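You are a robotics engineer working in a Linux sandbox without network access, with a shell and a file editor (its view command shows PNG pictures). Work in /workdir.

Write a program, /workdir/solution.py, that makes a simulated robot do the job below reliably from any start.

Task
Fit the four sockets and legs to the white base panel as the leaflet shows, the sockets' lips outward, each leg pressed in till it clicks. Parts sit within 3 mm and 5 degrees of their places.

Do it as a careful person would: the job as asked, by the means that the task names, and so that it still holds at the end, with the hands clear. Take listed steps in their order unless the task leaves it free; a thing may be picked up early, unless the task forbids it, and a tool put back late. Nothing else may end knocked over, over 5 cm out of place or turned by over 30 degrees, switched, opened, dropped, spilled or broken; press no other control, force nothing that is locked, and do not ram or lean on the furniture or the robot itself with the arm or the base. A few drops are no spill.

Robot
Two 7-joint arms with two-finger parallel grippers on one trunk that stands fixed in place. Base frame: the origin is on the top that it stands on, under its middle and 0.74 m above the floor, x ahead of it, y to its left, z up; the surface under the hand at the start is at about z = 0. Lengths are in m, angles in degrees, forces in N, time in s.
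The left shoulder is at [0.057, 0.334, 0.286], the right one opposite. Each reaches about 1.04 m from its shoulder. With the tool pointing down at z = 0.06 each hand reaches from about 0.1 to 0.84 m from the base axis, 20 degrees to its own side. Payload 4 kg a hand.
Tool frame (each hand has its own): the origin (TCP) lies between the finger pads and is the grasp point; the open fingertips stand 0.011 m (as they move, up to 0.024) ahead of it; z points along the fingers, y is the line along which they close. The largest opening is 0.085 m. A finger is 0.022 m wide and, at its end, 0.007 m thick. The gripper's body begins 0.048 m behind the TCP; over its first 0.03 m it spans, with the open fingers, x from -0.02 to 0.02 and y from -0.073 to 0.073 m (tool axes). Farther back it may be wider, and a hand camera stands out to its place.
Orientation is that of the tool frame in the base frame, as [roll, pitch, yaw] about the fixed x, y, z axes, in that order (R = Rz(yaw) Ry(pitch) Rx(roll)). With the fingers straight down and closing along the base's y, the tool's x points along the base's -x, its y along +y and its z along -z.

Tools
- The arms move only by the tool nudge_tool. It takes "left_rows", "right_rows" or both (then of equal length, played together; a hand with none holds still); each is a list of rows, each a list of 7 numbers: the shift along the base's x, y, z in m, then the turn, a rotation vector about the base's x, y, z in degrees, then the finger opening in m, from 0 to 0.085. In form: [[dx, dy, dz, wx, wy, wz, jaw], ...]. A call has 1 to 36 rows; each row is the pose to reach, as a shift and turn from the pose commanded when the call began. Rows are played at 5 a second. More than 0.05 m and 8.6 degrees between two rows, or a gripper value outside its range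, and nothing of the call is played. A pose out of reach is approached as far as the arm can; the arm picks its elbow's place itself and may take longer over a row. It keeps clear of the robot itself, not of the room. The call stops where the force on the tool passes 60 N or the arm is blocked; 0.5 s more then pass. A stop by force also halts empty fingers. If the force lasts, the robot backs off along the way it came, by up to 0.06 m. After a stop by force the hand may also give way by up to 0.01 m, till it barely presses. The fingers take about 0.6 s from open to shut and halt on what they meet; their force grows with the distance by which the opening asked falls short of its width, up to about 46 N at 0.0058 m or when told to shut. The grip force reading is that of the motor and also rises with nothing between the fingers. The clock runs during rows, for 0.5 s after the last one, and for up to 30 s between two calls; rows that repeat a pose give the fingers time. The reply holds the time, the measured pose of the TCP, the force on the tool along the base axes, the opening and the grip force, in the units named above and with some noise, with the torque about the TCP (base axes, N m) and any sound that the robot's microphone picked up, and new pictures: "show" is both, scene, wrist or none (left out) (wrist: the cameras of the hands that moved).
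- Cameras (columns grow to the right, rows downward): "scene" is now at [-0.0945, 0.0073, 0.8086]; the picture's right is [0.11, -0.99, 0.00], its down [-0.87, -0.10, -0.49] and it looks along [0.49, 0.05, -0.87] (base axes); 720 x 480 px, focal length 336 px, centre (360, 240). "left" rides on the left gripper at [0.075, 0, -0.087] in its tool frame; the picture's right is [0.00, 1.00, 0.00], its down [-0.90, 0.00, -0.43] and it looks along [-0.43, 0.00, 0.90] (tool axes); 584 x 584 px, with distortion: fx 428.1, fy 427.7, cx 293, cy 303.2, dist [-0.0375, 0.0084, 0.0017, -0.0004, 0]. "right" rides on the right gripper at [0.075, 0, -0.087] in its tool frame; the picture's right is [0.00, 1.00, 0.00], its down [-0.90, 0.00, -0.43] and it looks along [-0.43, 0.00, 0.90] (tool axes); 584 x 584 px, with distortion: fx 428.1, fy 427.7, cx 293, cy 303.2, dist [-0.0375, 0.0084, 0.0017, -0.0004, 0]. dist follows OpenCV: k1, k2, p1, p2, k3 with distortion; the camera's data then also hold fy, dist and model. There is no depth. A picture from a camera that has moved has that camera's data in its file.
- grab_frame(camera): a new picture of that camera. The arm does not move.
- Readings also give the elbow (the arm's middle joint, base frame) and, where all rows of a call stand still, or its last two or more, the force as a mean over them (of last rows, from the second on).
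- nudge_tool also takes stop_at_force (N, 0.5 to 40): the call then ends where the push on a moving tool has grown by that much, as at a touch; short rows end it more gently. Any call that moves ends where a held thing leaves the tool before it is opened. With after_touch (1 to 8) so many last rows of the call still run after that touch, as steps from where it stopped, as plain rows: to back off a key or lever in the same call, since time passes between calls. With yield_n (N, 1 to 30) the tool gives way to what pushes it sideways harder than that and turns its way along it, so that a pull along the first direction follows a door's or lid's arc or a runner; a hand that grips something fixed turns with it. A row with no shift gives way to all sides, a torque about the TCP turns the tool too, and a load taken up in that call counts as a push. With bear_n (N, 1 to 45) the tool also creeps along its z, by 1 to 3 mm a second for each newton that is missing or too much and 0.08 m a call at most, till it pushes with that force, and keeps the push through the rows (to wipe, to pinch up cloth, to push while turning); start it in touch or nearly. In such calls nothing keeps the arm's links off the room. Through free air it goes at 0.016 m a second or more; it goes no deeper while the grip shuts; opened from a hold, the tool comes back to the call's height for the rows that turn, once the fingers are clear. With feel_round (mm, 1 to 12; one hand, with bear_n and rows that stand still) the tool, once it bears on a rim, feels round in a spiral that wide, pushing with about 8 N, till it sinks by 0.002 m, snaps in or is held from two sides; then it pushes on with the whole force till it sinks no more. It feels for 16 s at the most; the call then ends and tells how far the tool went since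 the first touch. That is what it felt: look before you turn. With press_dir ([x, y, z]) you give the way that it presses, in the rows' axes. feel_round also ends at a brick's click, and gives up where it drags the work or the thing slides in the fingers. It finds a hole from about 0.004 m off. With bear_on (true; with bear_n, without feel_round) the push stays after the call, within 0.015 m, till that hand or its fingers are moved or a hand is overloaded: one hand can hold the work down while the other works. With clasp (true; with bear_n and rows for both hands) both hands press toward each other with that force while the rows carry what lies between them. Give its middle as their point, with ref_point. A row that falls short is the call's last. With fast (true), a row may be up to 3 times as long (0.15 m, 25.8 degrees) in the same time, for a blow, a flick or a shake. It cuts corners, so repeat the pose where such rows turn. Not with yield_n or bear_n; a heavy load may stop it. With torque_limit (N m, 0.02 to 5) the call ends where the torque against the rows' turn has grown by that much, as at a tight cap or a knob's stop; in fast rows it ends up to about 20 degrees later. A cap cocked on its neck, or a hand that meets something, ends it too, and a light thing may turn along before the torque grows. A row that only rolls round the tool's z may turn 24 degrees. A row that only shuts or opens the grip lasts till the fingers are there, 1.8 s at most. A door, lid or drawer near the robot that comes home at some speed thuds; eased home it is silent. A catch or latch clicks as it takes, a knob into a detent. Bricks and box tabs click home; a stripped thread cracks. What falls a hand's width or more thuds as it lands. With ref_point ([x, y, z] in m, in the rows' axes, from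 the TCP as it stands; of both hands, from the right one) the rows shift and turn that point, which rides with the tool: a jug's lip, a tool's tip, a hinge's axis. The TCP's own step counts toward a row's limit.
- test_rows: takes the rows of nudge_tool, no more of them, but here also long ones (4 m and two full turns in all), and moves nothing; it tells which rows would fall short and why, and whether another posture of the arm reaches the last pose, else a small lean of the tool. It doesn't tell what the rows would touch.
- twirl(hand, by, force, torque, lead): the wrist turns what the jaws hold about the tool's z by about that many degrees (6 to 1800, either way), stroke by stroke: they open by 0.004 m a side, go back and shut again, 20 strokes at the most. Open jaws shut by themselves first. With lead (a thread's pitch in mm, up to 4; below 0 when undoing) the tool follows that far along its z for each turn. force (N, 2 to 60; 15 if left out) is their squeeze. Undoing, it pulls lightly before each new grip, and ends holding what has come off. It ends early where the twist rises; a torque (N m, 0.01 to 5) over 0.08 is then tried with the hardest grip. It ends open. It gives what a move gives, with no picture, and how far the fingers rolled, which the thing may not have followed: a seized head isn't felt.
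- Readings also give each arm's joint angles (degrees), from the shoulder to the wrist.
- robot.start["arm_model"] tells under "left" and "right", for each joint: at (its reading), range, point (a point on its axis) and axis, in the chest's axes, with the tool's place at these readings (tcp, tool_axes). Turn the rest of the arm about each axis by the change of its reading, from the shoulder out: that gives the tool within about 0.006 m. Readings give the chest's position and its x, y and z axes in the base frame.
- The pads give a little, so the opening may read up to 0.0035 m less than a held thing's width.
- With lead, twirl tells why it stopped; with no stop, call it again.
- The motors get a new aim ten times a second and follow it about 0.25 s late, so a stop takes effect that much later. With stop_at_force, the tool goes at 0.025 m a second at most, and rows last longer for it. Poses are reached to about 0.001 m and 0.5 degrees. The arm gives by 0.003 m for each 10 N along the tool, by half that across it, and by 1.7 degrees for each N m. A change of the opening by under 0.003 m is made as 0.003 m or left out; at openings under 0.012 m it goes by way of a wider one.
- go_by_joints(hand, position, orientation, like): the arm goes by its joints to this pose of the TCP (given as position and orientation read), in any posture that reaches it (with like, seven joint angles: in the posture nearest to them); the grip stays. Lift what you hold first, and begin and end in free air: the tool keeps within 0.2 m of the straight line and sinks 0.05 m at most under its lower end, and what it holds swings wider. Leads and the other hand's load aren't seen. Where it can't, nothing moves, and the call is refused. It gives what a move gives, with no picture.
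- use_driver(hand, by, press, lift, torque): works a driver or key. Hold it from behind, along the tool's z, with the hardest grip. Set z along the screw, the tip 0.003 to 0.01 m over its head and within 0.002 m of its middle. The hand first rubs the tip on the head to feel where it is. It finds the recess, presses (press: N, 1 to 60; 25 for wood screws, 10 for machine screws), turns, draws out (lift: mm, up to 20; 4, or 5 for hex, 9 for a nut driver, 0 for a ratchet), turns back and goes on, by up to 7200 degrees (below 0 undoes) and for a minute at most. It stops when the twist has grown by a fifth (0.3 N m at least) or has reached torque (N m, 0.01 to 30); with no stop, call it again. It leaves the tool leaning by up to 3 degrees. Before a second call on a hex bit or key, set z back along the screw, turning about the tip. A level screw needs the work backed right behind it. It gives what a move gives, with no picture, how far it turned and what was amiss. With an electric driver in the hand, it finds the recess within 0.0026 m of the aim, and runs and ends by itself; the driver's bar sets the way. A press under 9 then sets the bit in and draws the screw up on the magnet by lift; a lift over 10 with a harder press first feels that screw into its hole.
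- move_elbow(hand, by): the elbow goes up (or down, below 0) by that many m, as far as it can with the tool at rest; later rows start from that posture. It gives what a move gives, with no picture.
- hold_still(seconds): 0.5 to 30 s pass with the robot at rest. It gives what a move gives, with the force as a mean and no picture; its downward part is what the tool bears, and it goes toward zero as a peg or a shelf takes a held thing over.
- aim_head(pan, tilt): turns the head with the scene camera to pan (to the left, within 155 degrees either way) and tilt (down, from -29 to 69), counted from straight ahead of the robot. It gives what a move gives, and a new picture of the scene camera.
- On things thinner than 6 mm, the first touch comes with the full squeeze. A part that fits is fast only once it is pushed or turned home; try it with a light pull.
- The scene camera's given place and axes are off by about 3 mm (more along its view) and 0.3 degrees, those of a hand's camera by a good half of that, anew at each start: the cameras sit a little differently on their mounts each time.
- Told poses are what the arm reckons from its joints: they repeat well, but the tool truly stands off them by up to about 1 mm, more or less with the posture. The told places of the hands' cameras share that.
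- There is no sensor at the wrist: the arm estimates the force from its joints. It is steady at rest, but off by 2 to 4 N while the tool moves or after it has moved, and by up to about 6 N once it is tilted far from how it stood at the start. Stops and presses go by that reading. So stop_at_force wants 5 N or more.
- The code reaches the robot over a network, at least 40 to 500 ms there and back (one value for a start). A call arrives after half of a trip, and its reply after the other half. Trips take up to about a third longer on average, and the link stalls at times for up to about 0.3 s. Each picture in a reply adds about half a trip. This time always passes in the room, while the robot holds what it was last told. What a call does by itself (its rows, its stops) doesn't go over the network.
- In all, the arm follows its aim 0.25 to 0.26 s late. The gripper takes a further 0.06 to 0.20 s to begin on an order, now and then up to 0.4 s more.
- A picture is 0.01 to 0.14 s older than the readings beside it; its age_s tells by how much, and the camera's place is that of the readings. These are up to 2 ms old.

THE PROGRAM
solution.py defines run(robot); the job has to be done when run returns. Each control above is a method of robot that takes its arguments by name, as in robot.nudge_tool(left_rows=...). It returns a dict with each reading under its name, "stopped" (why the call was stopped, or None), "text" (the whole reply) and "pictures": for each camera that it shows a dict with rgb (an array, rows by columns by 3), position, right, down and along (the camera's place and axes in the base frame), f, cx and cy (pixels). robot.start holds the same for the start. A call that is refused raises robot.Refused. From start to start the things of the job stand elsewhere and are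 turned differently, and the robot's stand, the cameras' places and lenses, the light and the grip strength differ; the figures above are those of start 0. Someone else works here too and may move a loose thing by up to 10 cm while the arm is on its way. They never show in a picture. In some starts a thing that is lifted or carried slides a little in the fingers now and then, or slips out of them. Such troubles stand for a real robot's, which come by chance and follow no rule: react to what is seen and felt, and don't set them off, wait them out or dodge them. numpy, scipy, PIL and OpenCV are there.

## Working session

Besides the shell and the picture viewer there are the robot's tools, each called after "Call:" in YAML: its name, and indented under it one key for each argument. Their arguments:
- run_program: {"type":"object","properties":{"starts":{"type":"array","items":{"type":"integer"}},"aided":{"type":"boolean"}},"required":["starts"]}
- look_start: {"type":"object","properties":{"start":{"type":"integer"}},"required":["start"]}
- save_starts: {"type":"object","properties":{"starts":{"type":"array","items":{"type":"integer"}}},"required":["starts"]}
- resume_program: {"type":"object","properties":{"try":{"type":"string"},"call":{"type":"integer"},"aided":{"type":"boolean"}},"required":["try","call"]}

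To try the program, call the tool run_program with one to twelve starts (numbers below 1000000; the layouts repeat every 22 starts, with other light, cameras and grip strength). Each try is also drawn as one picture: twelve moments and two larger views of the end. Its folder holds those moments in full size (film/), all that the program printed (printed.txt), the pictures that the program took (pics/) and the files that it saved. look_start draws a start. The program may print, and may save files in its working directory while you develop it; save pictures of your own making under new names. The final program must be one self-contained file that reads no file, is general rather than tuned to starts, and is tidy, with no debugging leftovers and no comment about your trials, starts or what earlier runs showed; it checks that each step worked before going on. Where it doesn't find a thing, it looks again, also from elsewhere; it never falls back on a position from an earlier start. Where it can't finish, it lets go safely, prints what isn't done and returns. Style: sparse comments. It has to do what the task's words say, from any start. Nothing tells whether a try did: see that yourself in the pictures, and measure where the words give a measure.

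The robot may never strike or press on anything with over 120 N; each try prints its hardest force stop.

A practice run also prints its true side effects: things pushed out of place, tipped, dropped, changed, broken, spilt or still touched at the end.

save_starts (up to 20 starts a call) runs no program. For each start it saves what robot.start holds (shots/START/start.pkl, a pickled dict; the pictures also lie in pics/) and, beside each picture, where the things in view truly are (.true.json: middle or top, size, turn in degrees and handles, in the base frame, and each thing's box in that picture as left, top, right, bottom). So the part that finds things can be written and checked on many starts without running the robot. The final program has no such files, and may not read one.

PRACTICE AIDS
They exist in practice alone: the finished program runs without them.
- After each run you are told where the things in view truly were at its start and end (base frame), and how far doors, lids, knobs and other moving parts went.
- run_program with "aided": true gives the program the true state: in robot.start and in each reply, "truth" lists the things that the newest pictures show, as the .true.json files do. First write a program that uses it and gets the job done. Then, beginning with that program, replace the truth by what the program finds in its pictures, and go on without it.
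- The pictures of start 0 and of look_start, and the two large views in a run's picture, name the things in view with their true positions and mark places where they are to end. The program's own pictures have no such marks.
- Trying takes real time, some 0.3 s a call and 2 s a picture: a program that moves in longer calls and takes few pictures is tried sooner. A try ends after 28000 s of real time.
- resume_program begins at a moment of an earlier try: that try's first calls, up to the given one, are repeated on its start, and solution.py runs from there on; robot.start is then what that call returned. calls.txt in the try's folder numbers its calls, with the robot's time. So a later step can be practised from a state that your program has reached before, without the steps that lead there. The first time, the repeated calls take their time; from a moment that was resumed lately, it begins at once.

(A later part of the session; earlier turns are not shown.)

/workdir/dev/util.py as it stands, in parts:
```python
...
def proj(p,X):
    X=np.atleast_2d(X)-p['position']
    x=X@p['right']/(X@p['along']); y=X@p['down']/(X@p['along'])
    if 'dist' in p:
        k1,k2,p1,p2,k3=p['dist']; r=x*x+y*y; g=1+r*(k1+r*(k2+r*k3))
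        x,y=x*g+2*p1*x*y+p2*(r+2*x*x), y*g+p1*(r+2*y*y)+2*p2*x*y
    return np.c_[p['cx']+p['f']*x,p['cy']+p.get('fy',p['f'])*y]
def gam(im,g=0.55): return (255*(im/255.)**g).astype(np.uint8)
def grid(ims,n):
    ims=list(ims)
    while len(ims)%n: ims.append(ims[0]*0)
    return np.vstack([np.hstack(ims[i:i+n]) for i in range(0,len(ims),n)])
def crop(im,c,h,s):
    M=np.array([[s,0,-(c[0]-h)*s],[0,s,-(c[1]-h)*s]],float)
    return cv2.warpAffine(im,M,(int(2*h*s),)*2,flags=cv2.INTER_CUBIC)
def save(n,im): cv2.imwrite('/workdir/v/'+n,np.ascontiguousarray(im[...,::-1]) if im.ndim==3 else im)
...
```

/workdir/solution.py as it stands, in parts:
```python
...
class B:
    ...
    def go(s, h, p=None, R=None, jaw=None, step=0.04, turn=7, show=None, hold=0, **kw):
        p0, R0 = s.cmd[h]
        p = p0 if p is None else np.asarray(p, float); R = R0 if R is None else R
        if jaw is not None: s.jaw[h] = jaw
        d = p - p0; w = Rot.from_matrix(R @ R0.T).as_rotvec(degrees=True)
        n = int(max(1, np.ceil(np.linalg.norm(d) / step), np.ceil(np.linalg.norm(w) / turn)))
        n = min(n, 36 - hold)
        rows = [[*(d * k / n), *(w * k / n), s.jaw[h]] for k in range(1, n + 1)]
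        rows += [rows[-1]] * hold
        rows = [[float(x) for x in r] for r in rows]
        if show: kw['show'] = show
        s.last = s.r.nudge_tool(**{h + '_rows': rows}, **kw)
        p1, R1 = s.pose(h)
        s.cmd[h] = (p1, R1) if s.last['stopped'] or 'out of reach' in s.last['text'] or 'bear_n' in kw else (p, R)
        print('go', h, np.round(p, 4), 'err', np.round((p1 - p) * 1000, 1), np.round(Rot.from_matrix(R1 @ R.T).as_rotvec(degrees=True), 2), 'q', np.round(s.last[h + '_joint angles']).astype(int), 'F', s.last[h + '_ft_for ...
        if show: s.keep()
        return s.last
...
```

View /workdir/v/a.png

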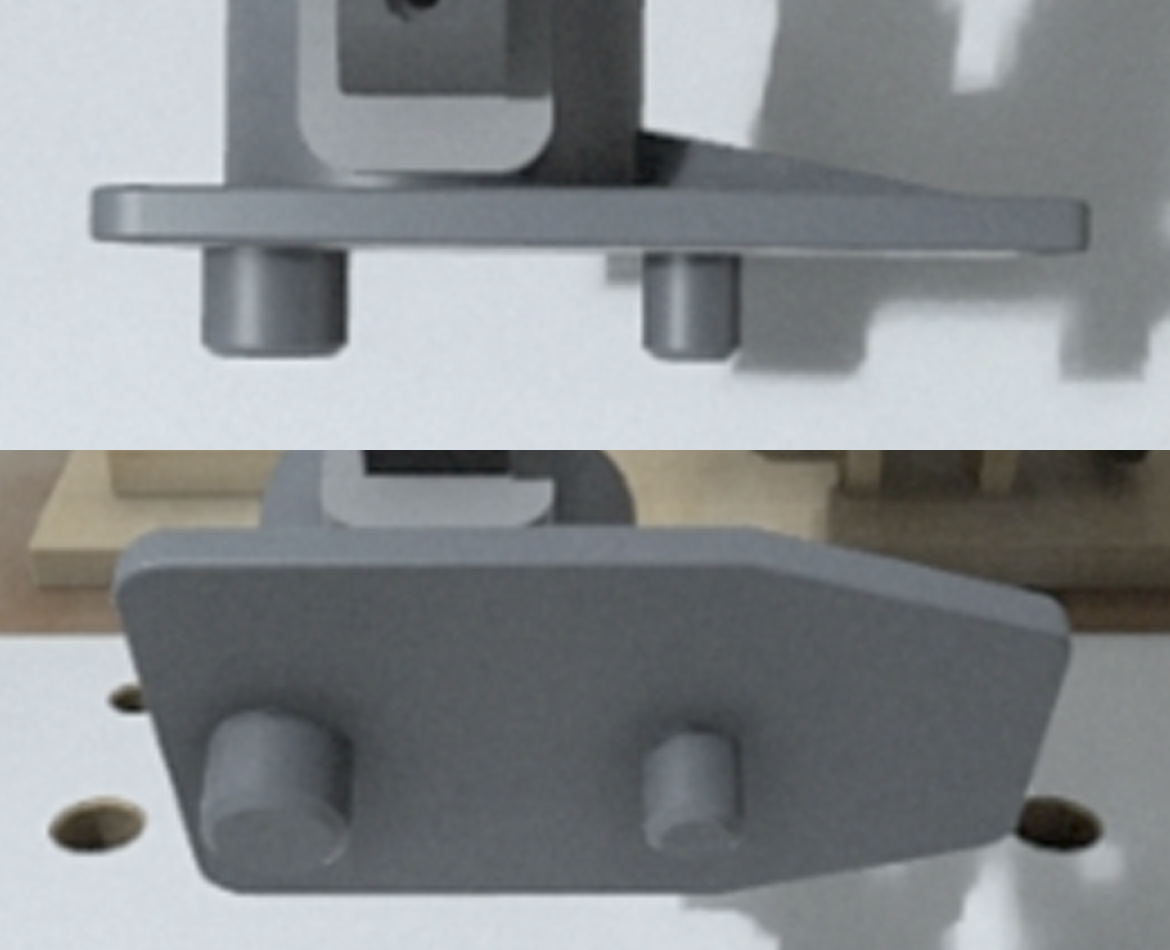

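```bash
cd /workdir
mkdir -p src && cat > src/a_geom.py <<'E'
"""Fit four sockets and four legs to a cabinet base panel."""
import cv2
import numpy as np
from scipy.optimize import least_squares
from scipy.spatial.transform import Rotation

MM = 0.001
X, Y, Z = np.eye(3)


# ---------------------------------------------------------------- poses

def unit(v):
    v = np.asarray(v, float)
    return v / np.maximum(np.linalg.norm(v, axis=-1, keepdims=True), 1e-12)


def from_rotvec(w):
    return cv2.Rodrigues(np.array(w, float))[0]


def rotvec(R):
    return Rotation.from_matrix(R).as_rotvec()


def turn(axis, degrees):
    return from_rotvec(unit(axis) * np.radians(degrees))


def swing(a, b):
    """The smallest rotation that takes direction a to direction b."""
    w = np.cross(a, b)
    if np.linalg.norm(w) < 1e-9:
        return np.eye(3) if a @ b > 0 else turn(np.cross(a, [0.6, 0.8, 0.01]), 180)
    return from_rotvec(unit(w) * np.arctan2(np.linalg.norm(w), a @ b))


def angle(a, b):
    return np.degrees(np.arccos(np.clip(unit(a) @ unit(b), -1, 1)))


def pose(R=np.eye(3), p=(0, 0, 0)):
    T = np.eye(4)
    T[:3, :3], T[:3, 3] = R, p
    return T


def inverse(T):
    return pose(T[:3, :3].T, -T[:3, :3].T @ T[:3, 3])


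def apply(T, points):
    return np.asarray(points, float) @ T[:3, :3].T + T[:3, 3]


def shifted(T, d):
    return pose(T[:3, :3], T[:3, 3] + d)


def nudged(T, step):
    """T shifted by step[:3] and turned about its origin by step[3:]."""
    return pose(from_rotvec(step[3:]) @ T[:3, :3], T[:3, 3] + step[:3])


def difference(A, B):
    return np.r_[A[:3, 3] - B[:3, 3], rotvec(A[:3, :3] @ B[:3, :3].T)]


def apart(A, B):
    d = difference(A, B)
    return np.linalg.norm(d[:3]), np.degrees(np.linalg.norm(d[3:]))


def heading(v):
    return np.degrees(np.arctan2(v[1], v[0]))


# ---------------------------------------------------------------- shapes of the parts

def circle(r, x=0.0, y=0.0, n=40):
    a = np.arange(n) * 2 * np.pi / n
    return np.c_[x + r * np.cos(a), y + r * np.sin(a)]


def rectangle(x0, x1, y0, y1):
    return np.array([(x0, y0), (x1, y0), (x1, y1), (x0, y1)], float)


def rounded(corners, r):
    points = []
    for a, b, c in zip(np.roll(corners, 1, 0), corners, np.roll(corners, -1, 0)):
        u, v = unit(b - a), unit(c - b)
        bend = np.arccos(u @ v)
        centre = b - u * r * np.tan(bend / 2) + r * np.array([-u[1], u[0]])
        t = np.arctan2(-u[0], u[1]) + np.linspace(0, bend, 2 + int(bend * 1.5))
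        points += list(centre + r * np.c_[np.cos(t), np.sin(t)])
    return np.array(points)


class Prism:
    """A convex outline, counter-clockwise, raised from z0 to z1. Given in mm."""

    def __init__(self, outline, z0, z1, rims=(True, True), spacing=3.0):
        self.outline, self.z, self.rims = outline * MM, np.array([z0, z1]) * MM, rims
        side = np.roll(self.outline, -1, 0) - self.outline
        self.normals = unit(np.c_[side[:, 1], -side[:, 0], np.zeros(len(side))])
        offsets = (self.normals[:, :2] * self.outline).sum(1)
        self.planes = np.r_[self.normals, [-Z, Z]], np.r_[offsets, -self.z[0], self.z[1]]
        counts = np.maximum(np.round(np.linalg.norm(side, axis=1) / (spacing * MM)), 1).astype(int)
        self.side_of = np.repeat(np.arange(len(side)), counts)
        along = np.concatenate([(np.arange(n) + 0.5) / n for n in counts])
        self.rim = self.outline[self.side_of] + side[self.side_of] * along[:, None]
        self.levels = np.linspace(*self.z, int((z1 - z0) / spacing) + 3)[1:-1]
        self.corners = np.vstack([np.c_[self.outline, np.full(len(side), z)] for z in self.z])

    def edges(self, eye):
        """Points, tangents and outward directions of the edges that face the eye."""
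        facing = self.normals @ eye > self.planes[1][:-2]
        found = []
        for z, up, wanted in zip(self.z, (-1, 1), self.rims):
            keep = (facing[self.side_of] | ((eye[2] - z) * up > 0)) & wanted
            normals = self.normals[self.side_of[keep]]
            found.append((np.c_[self.rim[keep], np.full(keep.sum(), z)],
                          normals[:, [1, 0, 2]] * [-1, 1, 0], normals + up * Z))
        n = len(self.levels)
        for i in np.flatnonzero(facing != np.roll(facing, 1)):
            found.append((np.c_[np.tile(self.outline[i], (n, 1)), self.levels], np.tile(Z, (n, 1)),
                          np.tile(self.normals[i] + self.normals[i - 1], (n, 1))))
        return [np.vstack(column) for column in zip(*found)]

    def span(self, eye, points):
        """Where the rays from the eye through the points enter and leave; a point lies at 1."""
        normals, offsets = self.planes
        rate = (points - eye) @ normals.T
        t = (offsets - 0.15 * MM - normals @ eye) / np.where(np.abs(rate) < 1e-12, 1e-12, rate)
        return np.where(rate < 0, t, 0).max(1), np.where(rate >= 0, t, np.inf).min(1)

    def depth(self, points):
        """How far the points lie inside."""
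        return (self.planes[1] - points @ self.planes[0].T).min(1)


class Shape:
    """Prisms, and mouths: chamfered holes (x, y, z, outer radius, inner radius, chamfer depth)."""

    def __init__(self, prisms, mouths=(), middle=(0, 0, 0)):
        self.prisms, self.mouths, self.middle = prisms, np.array(mouths, float) * MM, np.array(middle) * MM
        self.corners = np.vstack([p.corners for p in prisms])

    def edges(self, eye):
        """Visible edge points, their directions across the line of sight, and which are outline."""
        found = [p.edges(eye) for p in self.prisms]
        ring = np.c_[circle(1), np.zeros(40)]
        for x, y, z, outer, inner, depth in self.mouths:
            if eye[2] > z:
                found.append((ring * outer + [x, y, z], np.cross(Z, ring), ring))
        points, tangents, outward = (np.vstack(column) for column in zip(*found))
        across = unit(np.cross(tangents, points - eye))
        across *= np.sign((across * outward).sum(1))[:, None]
        seen, outline = np.ones(len(points), bool), np.ones(len(points), bool)
        for p in self.prisms:
            near, far = p.span(eye, np.r_[points, points + across * 0.8 * MM])
            hit = (near < far).reshape(2, -1)
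            seen &= ~(hit[0] & (near[:len(points)] < 1))
            outline &= ~hit[1]
        points, across, outline = points[seen], across[seen], outline[seen]
        for x, y, z, outer, inner, depth in self.mouths:
            if eye[2] > z and depth:
                low = ring * inner + [x, y, z - depth]
                at_top = low + (eye - low) * depth / (eye[2] - z + depth)
                keep = np.hypot(at_top[:, 0] - x, at_top[:, 1] - y) < outer - 0.4 * MM
                points = np.r_[points, low[keep]]
                across = np.r_[across, unit(np.cross(np.cross(Z, ring), low - eye))[keep]]
                outline = np.r_[outline, np.zeros(keep.sum(), bool)]
        return points, across, outline


E
cat > src/c_view.py <<'E'
# ---------------------------------------------------------------- pictures and model fitting

class View:
    def __init__(self, picture, mount=np.eye(4)):
        axes = np.array([picture["right"], picture["down"], picture["along"]], float).T
        self.told = pose(Rotation.from_matrix(axes).as_matrix(), picture["position"])
        self.T = self.told @ mount
        self.f = np.array([picture["f"], picture.get("fy", picture["f"])], float)
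        self.centre = np.array([picture["cx"], picture["cy"]], float)
        self.dist = np.array(picture.get("dist", np.zeros(5)), float)
        self.rgb = cv2.GaussianBlur(np.asarray(picture["rgb"], np.float32), (0, 0), 0.8)
        self.light = self.rgb.mean(2)
        tint = cv2.GaussianBlur(self.rgb[..., 2] - self.rgb[..., 0], (0, 0), 0.8)
        self.slopes = np.dstack([cv2.Sobel(c, cv2.CV_32F, dx, 1 - dx) / 8
                                 for dx in (1, 0) for c in (self.light, tint)])
        self.clear = np.ones(self.light.shape, np.uint8)
        self.clear[:3] = self.clear[-3:] = self.clear[:, :3] = self.clear[:, -3:] = 0

    def project(self, points):
        local = (np.atleast_2d(points) - self.T[:3, 3]) @ self.T[:3, :3]
        x, y = np.clip(local[:, :2] / np.maximum(local[:, 2:], 1e-3), -4, 4).T
        k1, k2, p1, p2, k3 = self.dist
        r = np.minimum(x * x + y * y, 2)
        gain = 1 + r * (k1 + r * (k2 + r * k3))
        return self.centre + self.f * np.c_[x * gain + 2 * p1 * x * y + p2 * (r + 2 * x * x),
                                            y * gain + 2 * p2 * x * y + p1 * (r + 2 * y * y)]

    def on_level(self, pixels, z):
        flat = (np.atleast_2d(pixels) - self.centre) / self.f
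        flat = cv2.undistortPoints(flat[:, None].astype(float), np.eye(3), self.dist)[:, 0]
        rays = np.c_[flat, np.ones(len(flat))] @ self.T[:3, :3].T
        return self.T[:3, 3] + rays * (z - self.T[2, 3]) / np.minimum(rays[:, 2:], -1e-3)

    def shows(self, pixels):
        u, v = np.round(pixels).astype(int).T
        return self.clear[np.clip(v, 0, self.clear.shape[0] - 1), np.clip(u, 0, self.clear.shape[1] - 1)] > 0

    def edges(self, shape, T):
        """The shape's edges that this view can show: points, pixels, normals, outline flags, scale."""
        points, across, outline = shape.edges(apply(inverse(T), self.T[:3, 3]))
        points, across = apply(T, points), across @ T[:3, :3].T
        pixels = self.project(points)
        along = unit(np.cross(across, points - self.T[:3, 3]))
        tangent = unit(self.project(points + along * 0.2 * MM) - pixels)
        normals = np.c_[tangent[:, 1], -tangent[:, 0]]
        scale = ((self.project(points + across * 0.2 * MM) - pixels) * normals).sum(1) / (0.2 * MM)
        normals *= np.sign(scale)[:, None]
        keep = self.shows(pixels) & (np.abs(scale) > 1)
        return points[keep], across[keep], pixels[keep], normals[keep], outline[keep], np.abs(scale[keep])


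def sample(image, pixels, normals, steps):
    at = (pixels[:, None] + normals[:, None] * steps[:, None]).astype(np.float32)
    return cv2.remap(image, at[..., 0], at[..., 1], cv2.INTER_LINEAR, borderMode=cv2.BORDER_REPLICATE)


def nearest_edges(view, pixels, normals, reach):
    """Offset in pixels along each normal to the likeliest edge, and that edge's weight."""
    steps = np.arange(-np.ceil(reach) - 1, np.ceil(reach) + 1.1, 0.5)
    slopes = sample(view.slopes, pixels, normals, steps)
    nx, ny = normals[:, :1, None], normals[:, 1:, None]
    across = np.linalg.norm(slopes[..., :2] * nx + slopes[..., 2:] * ny, axis=2)
    aslant = np.linalg.norm(slopes[..., :2] * ny - slopes[..., 2:] * nx, axis=2)
    level = sample(view.light, pixels, normals, steps).mean(1, keepdims=True) + 25
    before, here, after = across[:, :-2], across[:, 1:-1], across[:, 2:]
    strength = np.maximum(here - 1.5 * aslant[:, 1:-1] - 0.35, 0) / level
    weight = np.where((here >= before) & (here > after), strength / (strength + 0.015), 0)
    best = (weight * np.exp(-(steps[1:-1] / reach) ** 2)).argmax(1)
    i = np.arange(len(pixels)), best
    fine = 0.25 * (before[i] - after[i]) / np.minimum(before[i] - 2 * here[i] + after[i], -1e-6)
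    return steps[1:-1][best] + np.clip(fine, -0.25, 0.25), weight[i]


E
cat > dev/geo.py <<'E'
import sys; sys.path.insert(0,'/workdir/dev')
exec(open('/workdir/src/a_geom.py').read()); exec(open('/workdir/src/c_view.py').read())
from util import *
np.set_printoptions(precision=2,suppress=True,linewidth=200)
def sock(g):
    x0,x1,xs,w,w1,rc,t,H,R,ro,ri,cd=g
    c=np.array([(x0,-w),(xs,-w),(x1,-w1),(x1,w1),(xs,w),(x0,w)],float)
    return Shape([Prism(rounded(c,rc),0,t),Prism(circle(R),t,H,(False,True)),Prism(circle(7.2,-16,n=20),-11,0,(True,False)),Prism(circle(4.8,26,n=16),-11,0,(True,False))],[(0,0,H,ro,ri,cd)])
def leg(g):
    rf,z0,z1,rt,zb,rb,zc,rc,zs,rs,ze=g
    return Shape([Prism(circle(rf),z0,z1),Prism(circle(rt),z1+4,zb,(False,False)),Prism(circle(rb),zb,zc,(True,False)),Prism(circle(rc),zc,zs),Prism(circle(rs),zs,ze,(False,False))])
def draw(v,shape,T,c=None,h=125,s=2,im=None):
    P,A,uv,n,o,sc=v.edges(shape,T)
    if c is None: c=uv.mean(0)
    im=crop(gam(v.rgb.clip(0,255)),c,h,s)
    for q,k in zip((uv-c+h)*s,o): cv2.circle(im,tuple(int(x*8) for x in q),8,(255,0,0) if k else (255,255,0),-1,cv2.LINE_AA,3)
    return im
def bundle(views,make,g,T,free,reaches):
    g=np.array(g,float); mount=np.zeros(6); per=np.zeros((len(views),3))
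    for reach in reaches:
        S=make(g); J=[];r=[];W=[]
        for vi,v in enumerate(views):
            v.T=shifted(v.told@nudged(np.eye(4),mount),per[vi])
            P,A,uv,n,o,sc=v.edges(S,T)
            d,w=nearest_edges(v,uv,n,reach); d=d/sc
            j=np.zeros((len(P),12+len(g)+3*len(views)))
            j[:,:3]=A; j[:,3:6]=np.cross(P-T[:3,3],A)
            j[:,6:9]=-A@v.T[:3,:3]; j[:,9:12]=-np.cross(P-v.T[:3,3],A)@v.T[:3,:3]
            j[:,12+len(g)+3*vi:12+len(g)+3*vi+3]=-A
            for k in free:
                g2=g.copy(); g2[k]+=.02
                P2=v.edges(make(g2),T)[0]
                D=np.linalg.norm(P[:,None]-P2[None],axis=2); m=D.argmin(1)
                j[:,12+k]=((P2[m]-P)*A).sum(1)/.02*(D.min(1)<1e-4)
            w=w/(1+(d*sc/(.4*reach))**2)
            J.append(j);r.append(d);W.append(w)
        J=np.vstack(J);r=np.concatenate(r);W=np.concatenate(W)/(.5*MM)**2
        pr=np.r_[np.ones(3),np.ones(3),np.ones(3)/(2*MM)**2,np.ones(3)/.004**2,np.ones(len(g)),np.ones(per.size)/(.2*MM)**2]
        x0=np.r_[np.zeros(6),mount,np.zeros(len(g)),per.ravel()]
        x=np.linalg.solve(J.T@(J*W[:,None])+np.diag(pr),J.T@(W*r)-pr*x0)
        T=nudged(T,x[:6]); mount+=x[6:12]; g+=x[12:12+len(g)]; per+=x[12+len(g):].reshape(-1,3)
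    print('g',g,'mount',mount[:3]*1000,np.degrees(mount[3:]),'T',T[:3,3]*1000,heading(T[:3,0]),T[:3,2]*57.3,'rms',np.sqrt((W*r*r).sum()/W.sum())*1000,'per',np.abs(per).max()*1000)
    return g,T
if __name__=='__main__':
    L=pickle.load(open('/workdir/runs/005_start0/log.pkl','rb'))
    V=[View(l['pictures']['left']) for l in L]
    g=[-28,63,29,29,19,4,5,31,21,16.7,14.8,2]
    T=pose(turn(Z,-128),[.4322,.2807,.025])
    g,T=bundle(V[:8],sock,g,T,[],[6,5,4,3])
    g,T=bundle(V[:8],sock,g,T,range(12),[4,3,3,2,2,2,1.5,1.5])
    ims=[draw(v,sock(g),T) for v in (V[2],V[3],V[4],V[6])]
    gl=[26,0,8,11.5,28,16.5,78,18,82,14.5,103]
    Tl=pose(swing(Z,unit([-1,0,-.017])),[.6025,.295,.042])
    gl,Tl=bundle(V[8:13],leg,gl,Tl,[],[6,5,4,3])
    gl,Tl=bundle(V[8:13],leg,gl,Tl,[0,2,3,4,5,6,7,8,9],[4,3,3,2,2,2,1.5,1.5])
    ims+=[draw(v,leg(gl),Tl,h=147.06,s=1.7)[:500,:500] for v in V[8:13]]
    save('a.png',grid(ims,3))
E
python3 dev/geo.py
```

```text
g [-28.   63.   29.   29.   19.    4.    5.   31.   21.   16.7  14.8   2. ] mount [-0.43  0.48 -3.28] [ 0.12  0.03 -0.01] T [432.83 281.32  26.6 ] -128.40322631688954 [-0.64 -0.64 57.29] rms 0.24971882727726522 per 0.35059453076173624
g [-28.57  61.41  29.86  28.58  17.74   5.18   4.19  30.44  20.84  16.68  14.69   2.12] mount [-0.48 -0.2  -0.26] [-0.06  0.05  0.08] T [432.26 280.59  26.8 ] -128.44480694834772 [ 0.03  0.11 57.3 ] rms 0.11340924517195422 per 0.21898736184848752
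g [ 26.    0.    8.   11.5  28.   16.5  78.   18.   82.   14.5 103. ] mount [ 0.85  0.17 -0.66] [ 0.11 -0.23 -0.41] T [602.18 294.01  41.96] 93.03041580405011 [-57.3   -0.1   -0.38] rms 0.4161309840632659 per 0.46432586178066493
g [ 27.01   0.     7.34  11.51  28.99  16.8   76.93  17.74  80.83  14.4  103.  ] mount [-0.56 -0.54 -0.24] [-0.07  0.12  0.08] T [601.54 293.71  40.64] 79.87604146102508 [-57.29   0.07   1.29] rms 0.18949215373598388 per 0.06042002039919166
```

View /workdir/v/a.png

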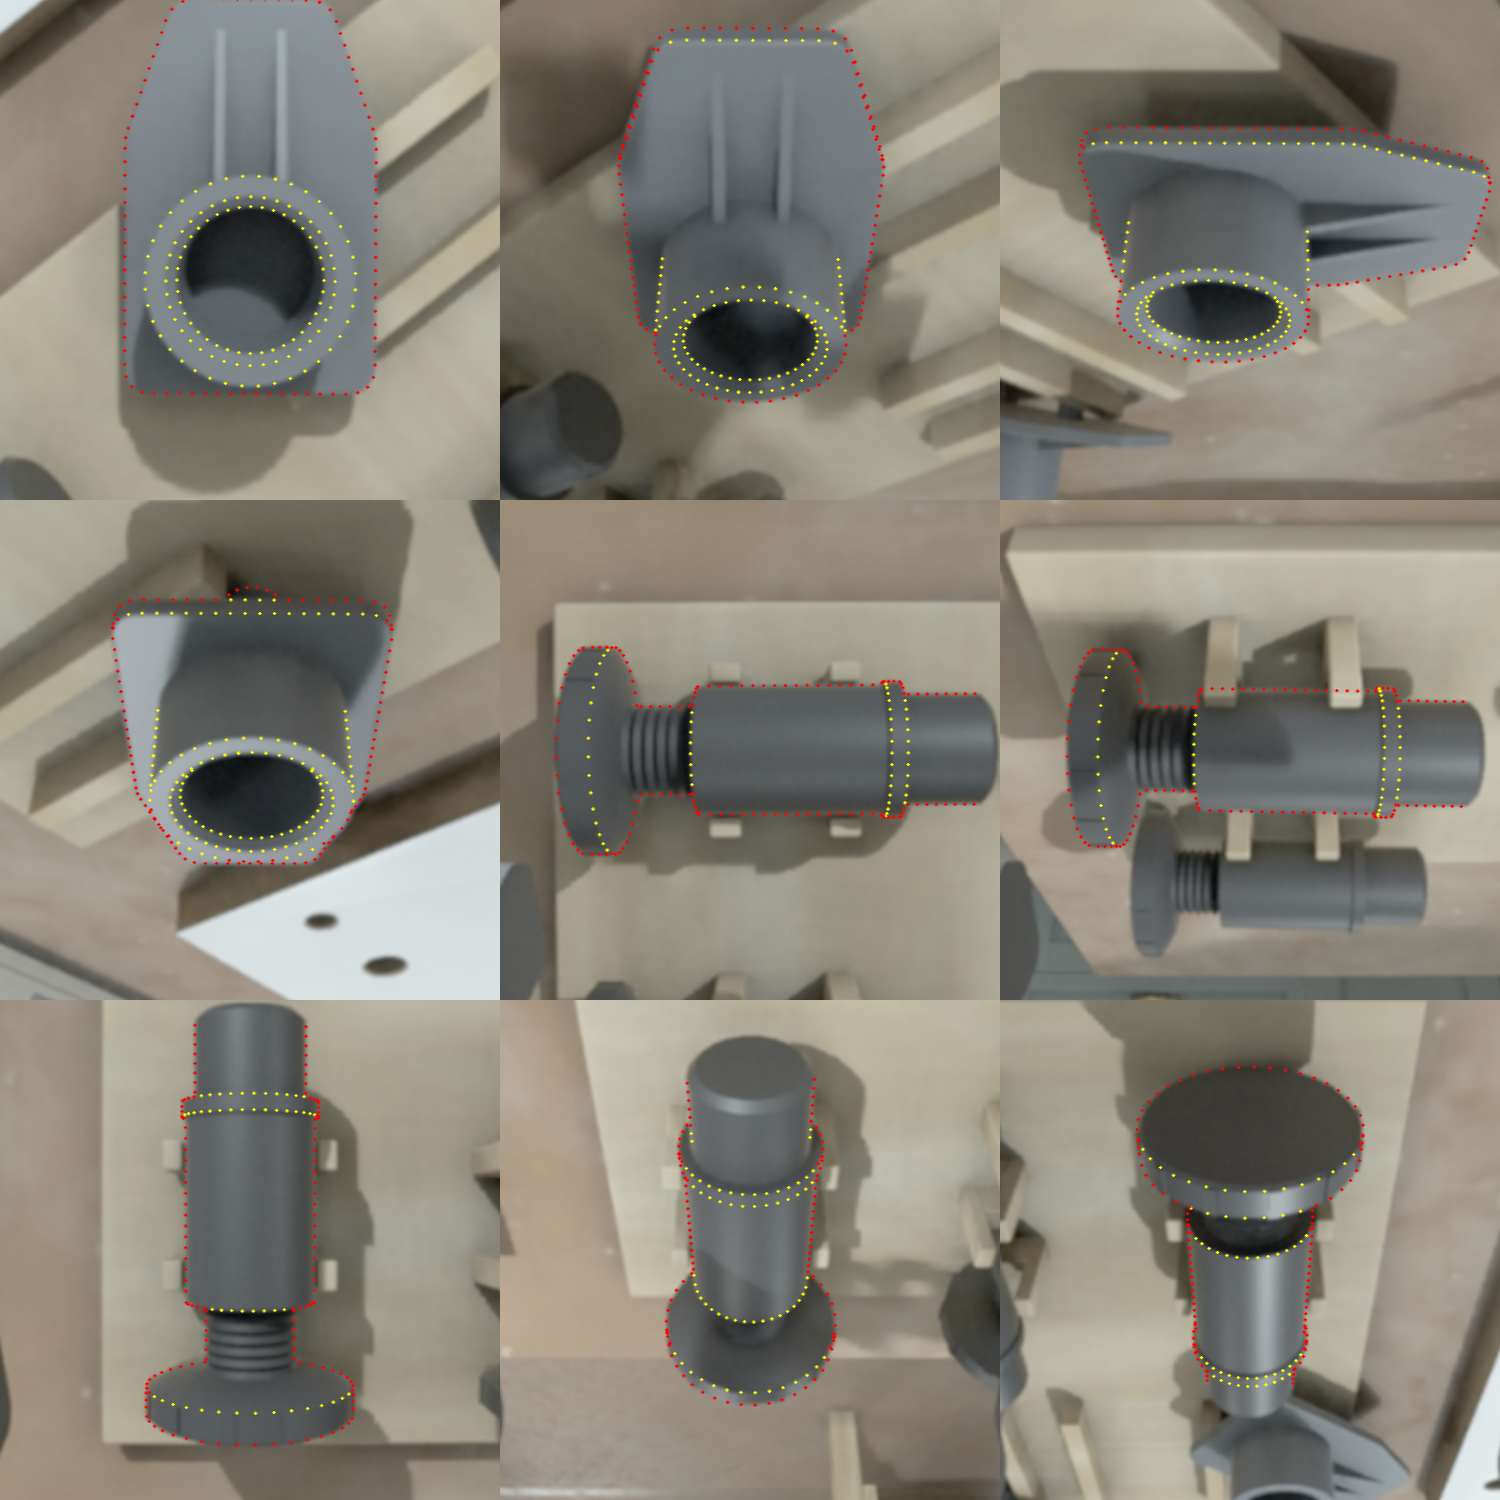

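```bash
cd /workdir && cat > src/b_parts.py <<'E'
# Socket frame: origin under the plate on the tube's axis, x toward the lip, z up the tube.
TUBE_TOP, PLATE_TOP, PEG_LENGTH = 31 * MM, 5 * MM, 11 * MM
SOCKET = Shape([Prism(rounded(np.array([(-28.6, -28.6), (29.9, -28.6), (61.4, -17.7), (61.4, 17.7),
                                        (29.9, 28.6), (-28.6, 28.6)]), 5.2), 0.4, 4.6),
                Prism(circle(20.85), 4.6, 30.85, (False, True)),
                Prism(circle(7.2, -16, n=16), -10.6, 0.4, (True, False)),
                Prism(circle(4.8, 26, n=12), -10.6, 0.4, (True, False))],
               [(0, 0, 30.85, 16.7, 14.7, 2.1)], (12, 0, 9))

# Leg frame: origin in the middle of the foot's sole, z toward the spigot.
LEG_LENGTH, COLLAR_END = 105 * MM, 81 * MM
LEG = Shape([Prism(circle(27), 0.4, 7.7),
             Prism(circle(11.5, n=24), 11.5, 29.4, (False, False)),
             Prism(circle(16.8, n=32), 29.4, 77.3, (True, False)),
             Prism(circle(17.75, n=32), 77.3, 81.2),
             Prism(circle(14.4, n=32), 81.2, 103.6, (False, True))], middle=(0, 0, 48))

# Panel frame: origin in the middle of the top face, y along the long side.
PANEL_TOP = 18 * MM
CORNERS = [(sx, sy) for sy in (1, -1) for sx in (-1, 1)]
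HOLES = [(85 * sx, y * sy, 0, r, 0, 0) for sx, sy in CORNERS for y, r in ((133, 8.4), (175, 5.9))]
PANEL = Shape([Prism(rectangle(-130, 130, -200, 200), -18, 0, (False, True), 12)], HOLES)
SEATS = [pose(turn(Z, 90 * sy), (0.085 * sx, 0.149 * sy, 0)) for sx, sy in CORNERS]


E
cat > src/e_arm.py <<'E'
# ---------------------------------------------------------------- arms

OPEN = 0.085
FLIP = np.diag([1.0, -1.0, -1.0])
CAMERA_AT = np.array([0.075, 0, -0.087])


def tip(gap):
    """How far the fingertips stand ahead of the TCP."""
    return np.sqrt(0.05715 ** 2 - (gap / 2 - 0.005) ** 2) - 0.0327


def fingers(gap):
    """Boxes around the pads and the links behind them, in the tool frame."""
    half, end = gap / 2, tip(gap)
    return [np.array([(x, side * y, z) for x in (-wide, wide) for y, z in section])
            for side in (-1, 1)
            for wide, section in ((0.011, [(half, end), (half + 0.007, end), (half, end - 0.038),
                                           (half + 0.017, end - 0.034)]),
                                  (0.019, [(half + 0.004, end - 0.036), (half + 0.029, end - 0.044),
                                           (0.012, -0.07), (max(half + 0.03, 0.055), -0.07)]))]


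def downward(twist):
    """Fingers straight down, with the camera's side toward the heading twist."""
    return turn(Z, twist) @ FLIP


def viewpoint(target, twist, slant, distance):
    """Tool pose whose camera sees the target, clear of the fingers, from slant degrees off vertical."""
    R = turn(Z, twist) @ turn(Y, slant - 15) @ FLIP
    return pose(R, target - R @ (CAMERA_AT + distance * (turn(Y, -15) @ Z)))


def stretch(A, B, long_way=False):
    """Poses from A to B, one for each row, that lean and twist evenly and start and stop gently."""
    leans = [swing(-Z, T[:3, 2]) for T in (A, B)]
    t0, t1 = (heading(S.T @ T[:3, 0]) for S, T in zip(leans, (A, B)))
    twist = (t1 - t0 + 180) % 360 - 180
    if long_way:
        twist -= 360 * np.sign(twist)
    s0, s1 = (rotvec(S) for S in leans)
    shift = B[:3, 3] - A[:3, 3]
    size = max(np.linalg.norm(shift) / 0.04, (abs(twist) + np.degrees(np.linalg.norm(s1 - s0))) / 8)
    n = int(np.ceil(size + 1.3))
    speed = np.minimum(np.minimum(np.arange(n), np.arange(n)[::-1]) + 0.35, 1)
    return [pose(from_rotvec(s0 + (s1 - s0) * k) @ downward(t0 + twist * k), A[:3, 3] + shift * k)
            for k in np.cumsum(speed) / speed.sum()]


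class Chain:
    """An arm's kinematics; it predicts the postures that nudge_tool takes."""

    def __init__(self, start, name):
        model, axes = start["arm_model"][name], np.array(start["chest axes"], float)
        self.zero = np.radians(model["at"])
        self.low, self.high = np.radians(model["range"]).T
        self.points = np.array(model["point"]) @ axes + start["chest position"]
        self.axes = unit(np.array(model["axis"]) @ axes)
        self.tool = pose(Rotation.from_matrix((np.array(model["tool_axes"]) @ axes).T).as_matrix(),
                         model["tcp"] @ axes + start["chest position"])
        self.cross = np.array([np.cross(np.eye(3), a) for a in self.axes])

    def forward(self, q):
        d = (q - self.zero)[:, None, None]
        turns = np.eye(3) + np.sin(d) * self.cross + (1 - np.cos(d)) * (self.cross @ self.cross)
        R, t, points, axes = np.eye(3), np.zeros(3), np.empty((7, 3)), np.empty((7, 3))
        for i in range(7):
            points[i], axes[i] = R @ self.points[i] + t, R @ self.axes[i]
            R = R @ turns[i]
            t = points[i] - R @ self.points[i]
        return pose(R, t) @ self.tool, points, axes

    def slack(self, q):
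        return np.degrees(np.minimum(q - self.low, self.high - q).min())

    def follow(self, q, poses):
        """The joint angles along the poses, or None where a joint runs out of travel."""
        postures, least = [], min(4.0, self.slack(q) - 1)
        for goal in poses:
            for _ in range(8):
                T, points, axes = self.forward(q)
                error = np.r_[goal[:3, 3] - T[:3, 3], cv2.Rodrigues(goal[:3, :3] @ T[:3, :3].T)[0][:, 0]]
                J = np.r_[np.cross(axes, T[:3, 3] - points).T, axes.T]
                step = J.T @ np.linalg.solve(J @ J.T + 1e-4 * np.eye(6), error)
                q = q + step * min(1, 0.3 / max(np.abs(step).max(), 1e-9))
                if np.abs(error).max() < 0.004:
                    break
            else:
                return None
            if self.slack(q) < least:
                return None
            postures.append(q)
        return postures


E
cat > dev/collect_tail.py <<'E'
import pickle
def run(robot):
    last = robot.start; log = []
    truth = {(t['name'], tuple(t['centre'])): t for t in last['truth']}
    chains = {h: Chain(last, h) for h in ('left', 'right')}
    def tool(h): return pose(Rotation.from_euler('xyz', last[h + '_orientation'], degrees=True).as_matrix(), last[h + '_position'])
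    def go(h, T, tag=None):
        nonlocal last
        A = tool(h); q = np.radians(last[h + '_joint angles'])
        for lw in (False, True):
            P = stretch(A, T, lw)
            if chains[h].follow(q, P): break
        else:
            print('no route', h, tag); return
        P = P + [P[-1]]
        while P:
            n = len(P) if len(P) <= 24 else 20
            rows = [[*map(float, d[:3]), *map(float, np.degrees(d[3:])), .085] for d in (difference(p, A) for p in P[:n])]
            A = P[n - 1]; P = P[n:]
            last = robot.nudge_tool(**{h + '_rows': rows}, **({'show': 'wrist'} if tag and not P else {}))
        print(h, tag, np.round(apart(tool(h), T), 4), last[h + '_joint angles'], last['stopped'])
        if tag: log.append((h, tag, dict(last)))
    for h, s in (('left', 1), ('right', -1)):
        go(h, viewpoint(np.array([.47, .33 * s, 0]), -90 * s, 20, .46), 's0')
        go(h, viewpoint(np.array([.47, .33 * s, 0]), 0, 5, .48), 's1')
        go(h, viewpoint(np.array([.47, .3 * s, 0]), 90 * s, 20, .46), 's2')
        pan = [t for t in truth.values() if 'panel' in t['name']][0]
        c = np.array(pan['centre']) + [0, .15 * s, .009]
        go(h, viewpoint(c, 90 * s, 15, .25), 'p0')
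        go(h, viewpoint(c, -90 * s, 15, .25), 'p1')
        for t in truth.values():
            if 'socket' in t['name'] and t['centre'][1] * s > 0:
                go(h, viewpoint(np.array(t['centre']), -60 * s, 20, .26), 'k0')
                go(h, viewpoint(np.array(t['centre']), 60 * s, 20, .26), 'k1')
        go(h, pose(downward(0), (.42, .45 * s, .3)))
    pickle.dump((list(truth.values()), log), open('log.pkl', 'wb'))
E
cat src/a_geom.py src/b_parts.py src/c_view.py src/e_arm.py dev/collect_tail.py > solution.py
```

```text
(no output)
```

Call:
run_program:
  starts: [0,7]
  aided: true

```text
start 0: the program ran to its end; ended at 80 s after 22 calls; force stops 0; side effects: none; picture: runs/008_start0/film.png
truly, at the start (base frame, m): cabinet base panel middle [0.465, 0.0, 0.009], turned 90.0 degrees; leg socket middle [0.46, -0.445, 0.034], turned 35.0 degrees; leg socket middle [0.346, -0.291, 0.021], turned 19.0 degrees; leg socket middle [0.422, 0.269, 0.035], turned -128.0 degrees; leg socket middle [0.364, 0.43, 0.03], turned -111.0 degrees; plinth leg middle [0.579, -0.383, 0.041], turned 103.0 degrees; plinth leg middle [0.558, -0.296, 0.041], turned 103.0 degrees; plinth leg middle [0.55, 0.295, 0.041], turned 90.0 degrees; plinth leg middle [0.55, 0.385, 0.041], turned 90.0 degrees; leg parts board middle [0.5, -0.356, 0.02], turned 103.0 degrees; leg parts board middle [0.48, 0.34, 0.02], turned 90.0 degrees; leg leaflet middle [0.172, 0.011, 0.133], turned 92.0 degrees
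truly, at the end (base frame, m): cabinet base panel middle [0.465, 0.0, 0.009], turned 90.0 degrees; leg socket middle [0.46, -0.445, 0.034], turned 35.0 degrees; leg socket middle [0.346, -0.291, 0.021], turned 19.0 degrees; leg socket middle [0.422, 0.269, 0.035], turned -128.0 degrees; leg socket middle [0.364, 0.43, 0.03], turned -111.0 degrees; plinth leg middle [0.579, -0.383, 0.041], turned 103.0 degrees; plinth leg middle [0.558, -0.296, 0.041], turned 103.0 degrees; plinth leg middle [0.55, 0.295, 0.041], turned 90.0 degrees; plinth leg middle [0.55, 0.385, 0.041], turned 90.0 degrees; leg parts board middle [0.5, -0.356, 0.02], turned 103.0 degrees; leg parts board middle [0.48, 0.34, 0.02], turned 90.0 degrees
left s0 [0.0005 0.    ] [-16.2, 20.2, -43.9, 79.4, 18.4, 88.1, 62.8] None
left s1 [0.0004 0.2519] [-24.1, 4.7, -26.1, 89.6, 2.4, 76.3, -2.0] None
left s2 [0.0006 0.4223] [-21.0, 15.1, -15.2, 81.4, -0.7, 84.7, -83.8] None
left p0 [0.0008 0.4123] [11.8, 28.2, -18.8, 97.8, 10.1, 55.6, -124.2] None
left p1 [0.0007 0.4121] [-16.9, 42.8, -66.0, 98.5, 42.2, 67.2, 29.3] None
left k0 [0.0006 0.5042] [-29.5, 32.2, -63.1, 104.8, 33.1, 68.4, 14.0] None
left k1 [0.0008 0.1681] [-21.2, 20.7, -34.2, 107.1, 8.1, 57.4, -76.0] None
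left k0 [0.0007 0.2378] [-62.2, 23.5, -64.7, 115.8, 29.4, 60.1, 42.7] None
left k1 [4.000e-04 4.123e-01] [-49.6, 17.0, -34.5, 113.2, 7.5, 56.8, -48.3] None
left None [0.0002 0.1414] [-57.2, 16.8, -50.3, 94.5, 13.3, 75.0, 4.6] None
right s0 [0.0004 0.2943] [-14.8, 19.8, -41.5, 79.4, 17.3, 88.0, 63.9] None
right s1 [4.000e-04 4.366e-01] [-21.7, 4.6, -23.9, 89.7, 2.7, 76.3, -2.6] None
right s2 [0.0008 0.3601] [-19.7, 14.8, -13.1, 81.5, -1.6, 84.5, -82.5] None
right p0 [0.0003 0.1414] [13.4, 28.0, -17.0, 97.6, 9.6, 55.7, -124.0] None
right p1 [3.000e-04 3.001e-01] [-16.0, 41.8, -64.1, 98.6, 40.9, 66.3, 29.9] None
right k0 [0.0011 0.168 ] [-50.5, 36.2, -61.2, 98.6, 37.8, 70.4, 38.2] None
right k1 [0.0006 0.2702] [-41.1, 28.0, -32.3, 96.1, 12.2, 63.7, -54.5] None
right k0 [0.0007 0.6075] [-39.8, 24.1, -68.6, 119.2, 29.3, 60.2, 15.6] None
right k1 [0.001 0.3  ] [-31.3, 12.6, -38.7, 121.2, 4.6, 50.8, -69.9] None
right None [0.0011 0.1414] [-55.3, 15.8, -47.3, 94.9, 12.0, 74.4, 5.8] None

start 7: the program ran to its end; ended at 79 s after 22 calls; force stops 0; side effects: none; picture: runs/008_start7/film.png
truly, at the start (base frame, m): cabinet base panel middle [0.465, 0.0, 0.009], turned 90.0 degrees; leg socket middle [0.365, -0.413, 0.035], turned -145.0 degrees; leg socket middle [0.376, -0.264, 0.031], turned -65.0 degrees; leg socket middle [0.329, 0.292, 0.029], turned 84.0 degrees; leg socket middle [0.534, 0.224, 0.025], turned 5.0 degrees; plinth leg middle [0.553, -0.399, 0.041], turned 88.0 degrees; plinth leg middle [0.556, -0.309, 0.041], turned 88.0 degrees; plinth leg middle [0.55, 0.295, 0.041], turned 90.0 degrees; plinth leg middle [0.55, 0.385, 0.041], turned 90.0 degrees; leg parts board middle [0.48, 0.34, 0.02], turned 90.0 degrees; leg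 parts board middle [0.485, -0.352, 0.02], turned 88.0 degrees; leg leaflet middle [0.155, -0.014, 0.133], turned 90.0 degrees
truly, at the end (base frame, m): cabinet base panel middle [0.465, 0.0, 0.009], turned 90.0 degrees; leg socket middle [0.365, -0.413, 0.035], turned -145.0 degrees; leg socket middle [0.376, -0.264, 0.031], turned -65.0 degrees; leg socket middle [0.329, 0.292, 0.029], turned 84.0 degrees; leg socket middle [0.534, 0.224, 0.025], turned 5.0 degrees; plinth leg middle [0.553, -0.399, 0.041], turned 88.0 degrees; plinth leg middle [0.556, -0.309, 0.041], turned 88.0 degrees; plinth leg middle [0.55, 0.295, 0.041], turned 90.0 degrees; plinth leg middle [0.55, 0.385, 0.041], turned 90.0 degrees; leg parts board middle [0.485, -0.352, 0.02], turned 88.0 degrees; leg parts board middle [0.48, 0.34, 0.02], turned 90.0 degrees
left s0 [0.0006 0.    ] [-7.0, 17.5, -29.3, 79.9, 13.1, 86.7, 67.7] None
left s1 [0.0009 0.2236] [-12.8, 3.9, -13.5, 90.2, 1.1, 75.9, -1.0] None
left s2 [0.0005 0.2883] [-10.6, 14.1, -0.6, 81.9, -4.8, 84.7, -79.3] None
left p0 [0.0007 0.3   ] [19.5, 27.4, -7.9, 97.5, 4.2, 55.7, -118.9] None
left p1 [0.0006 0.4243] [-12.0, 37.8, -55.3, 97.8, 34.2, 63.4, 36.0] None
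left k0 [0.0017 0.2236] [-36.1, 14.2, -57.9, 121.8, 18.6, 55.9, 27.5] None
left k1 [0.0013 0.3   ] [-27.0, 8.3, -32.2, 122.9, 0.2, 52.1, -65.0] None
left k0 [0.0008 0.2236] [-13.3, 43.8, -53.1, 82.3, 37.1, 76.7, 16.3] None
left k1 [0.0006 0.4   ] [-7.2, 34.5, -26.3, 85.6, 10.9, 64.9, -80.0] None
left None [3.000e-04 5.099e-01] [-54.2, 15.7, -45.4, 94.6, 11.1, 74.7, 7.0] None
right s0 [0.0006 0.2157] [-7.0, 17.7, -29.5, 79.7, 13.2, 86.9, 67.7] None
right s1 [0.0011 0.1   ] [-12.8, 4.0, -13.5, 90.0, 1.1, 76.2, -0.9] None
right s2 [0.0006 0.2236] [-10.6, 14.3, -0.5, 81.9, -5.0, 84.8, -79.5] None
right p0 [0.001  0.2999] [19.8, 27.4, -7.7, 97.5, 4.5, 55.6, -119.0] None
right p1 [0.0007 0.1414] [-12.0, 37.4, -55.2, 98.4, 34.1, 62.7, 35.8] None
right k0 [0.0009 0.2   ] [-54.9, 18.8, -56.2, 115.8, 23.4, 58.2, 46.6] None
right k1 [0.0011 0.2   ] [-42.8, 14.7, -28.4, 113.8, 3.9, 56.9, -47.4] None
right k0 [0.0005 0.3364] [-28.3, 23.2, -57.8, 112.9, 25.1, 61.2, 18.5] None
right k1 [5.000e-04 5.099e-01] [-19.5, 15.1, -31.5, 114.8, 3.9, 54.5, -73.5] None
right None [0.0008 0.4243] [-47.2, 13.8, -35.5, 94.8, 8.0, 74.1, 10.0] None
```

```bash
cd /workdir; cat runs/*start7/printed.txt | tail -22; ls -la runs/*start7/log.pkl; df -h /workdir | tail -1
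```

```text
left s0 [0.0006 0.    ] [-7.0, 17.5, -29.3, 79.9, 13.1, 86.7, 67.7] None
left s1 [0.0009 0.2236] [-12.8, 3.9, -13.5, 90.2, 1.1, 75.9, -1.0] None
left s2 [0.0005 0.2883] [-10.6, 14.1, -0.6, 81.9, -4.8, 84.7, -79.3] None
left p0 [0.0007 0.3   ] [19.5, 27.4, -7.9, 97.5, 4.2, 55.7, -118.9] None
left p1 [0.0006 0.4243] [-12.0, 37.8, -55.3, 97.8, 34.2, 63.4, 36.0] None
left k0 [0.0017 0.2236] [-36.1, 14.2, -57.9, 121.8, 18.6, 55.9, 27.5] None
left k1 [0.0013 0.3   ] [-27.0, 8.3, -32.2, 122.9, 0.2, 52.1, -65.0] None
left k0 [0.0008 0.2236] [-13.3, 43.8, -53.1, 82.3, 37.1, 76.7, 16.3] None
left k1 [0.0006 0.4   ] [-7.2, 34.5, -26.3, 85.6, 10.9, 64.9, -80.0] None
left None [3.000e-04 5.099e-01] [-54.2, 15.7, -45.4, 94.6, 11.1, 74.7, 7.0] None
right s0 [0.0006 0.2157] [-7.0, 17.7, -29.5, 79.7, 13.2, 86.9, 67.7] None
right s1 [0.0011 0.1   ] [-12.8, 4.0, -13.5, 90.0, 1.1, 76.2, -0.9] None
right s2 [0.0006 0.2236] [-10.6, 14.3, -0.5, 81.9, -5.0, 84.8, -79.5] None
right p0 [0.001  0.2999] [19.8, 27.4, -7.7, 97.5, 4.5, 55.6, -119.0] None
right p1 [0.0007 0.1414] [-12.0, 37.4, -55.2, 98.4, 34.1, 62.7, 35.8] None
right k0 [0.0009 0.2   ] [-54.9, 18.8, -56.2, 115.8, 23.4, 58.2, 46.6] None
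right k1 [0.0011 0.2   ] [-42.8, 14.7, -28.4, 113.8, 3.9, 56.9, -47.4] None
right k0 [0.0005 0.3364] [-28.3, 23.2, -57.8, 112.9, 25.1, 61.2, 18.5] None
right k1 [5.000e-04 5.099e-01] [-19.5, 15.1, -31.5, 114.8, 3.9, 54.5, -73.5] None
right None [0.0008 0.4243] [-47.2, 13.8, -35.5, 94.8, 8.0, 74.1, 10.0] None
-rw-r--r-- 1 agent agent 18491804 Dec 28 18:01 runs/008_start7/log.pkl
/dev/vda        252G  1.6G   80G   2% /
```

```bash
cd /workdir && sed -i "/print(h, tag, np.round/d" dev/collect_tail.py && cat src/a_geom.py src/b_parts.py src/c_view.py src/e_arm.py dev/collect_tail.py > solution.py
```

```text
(no output)
```

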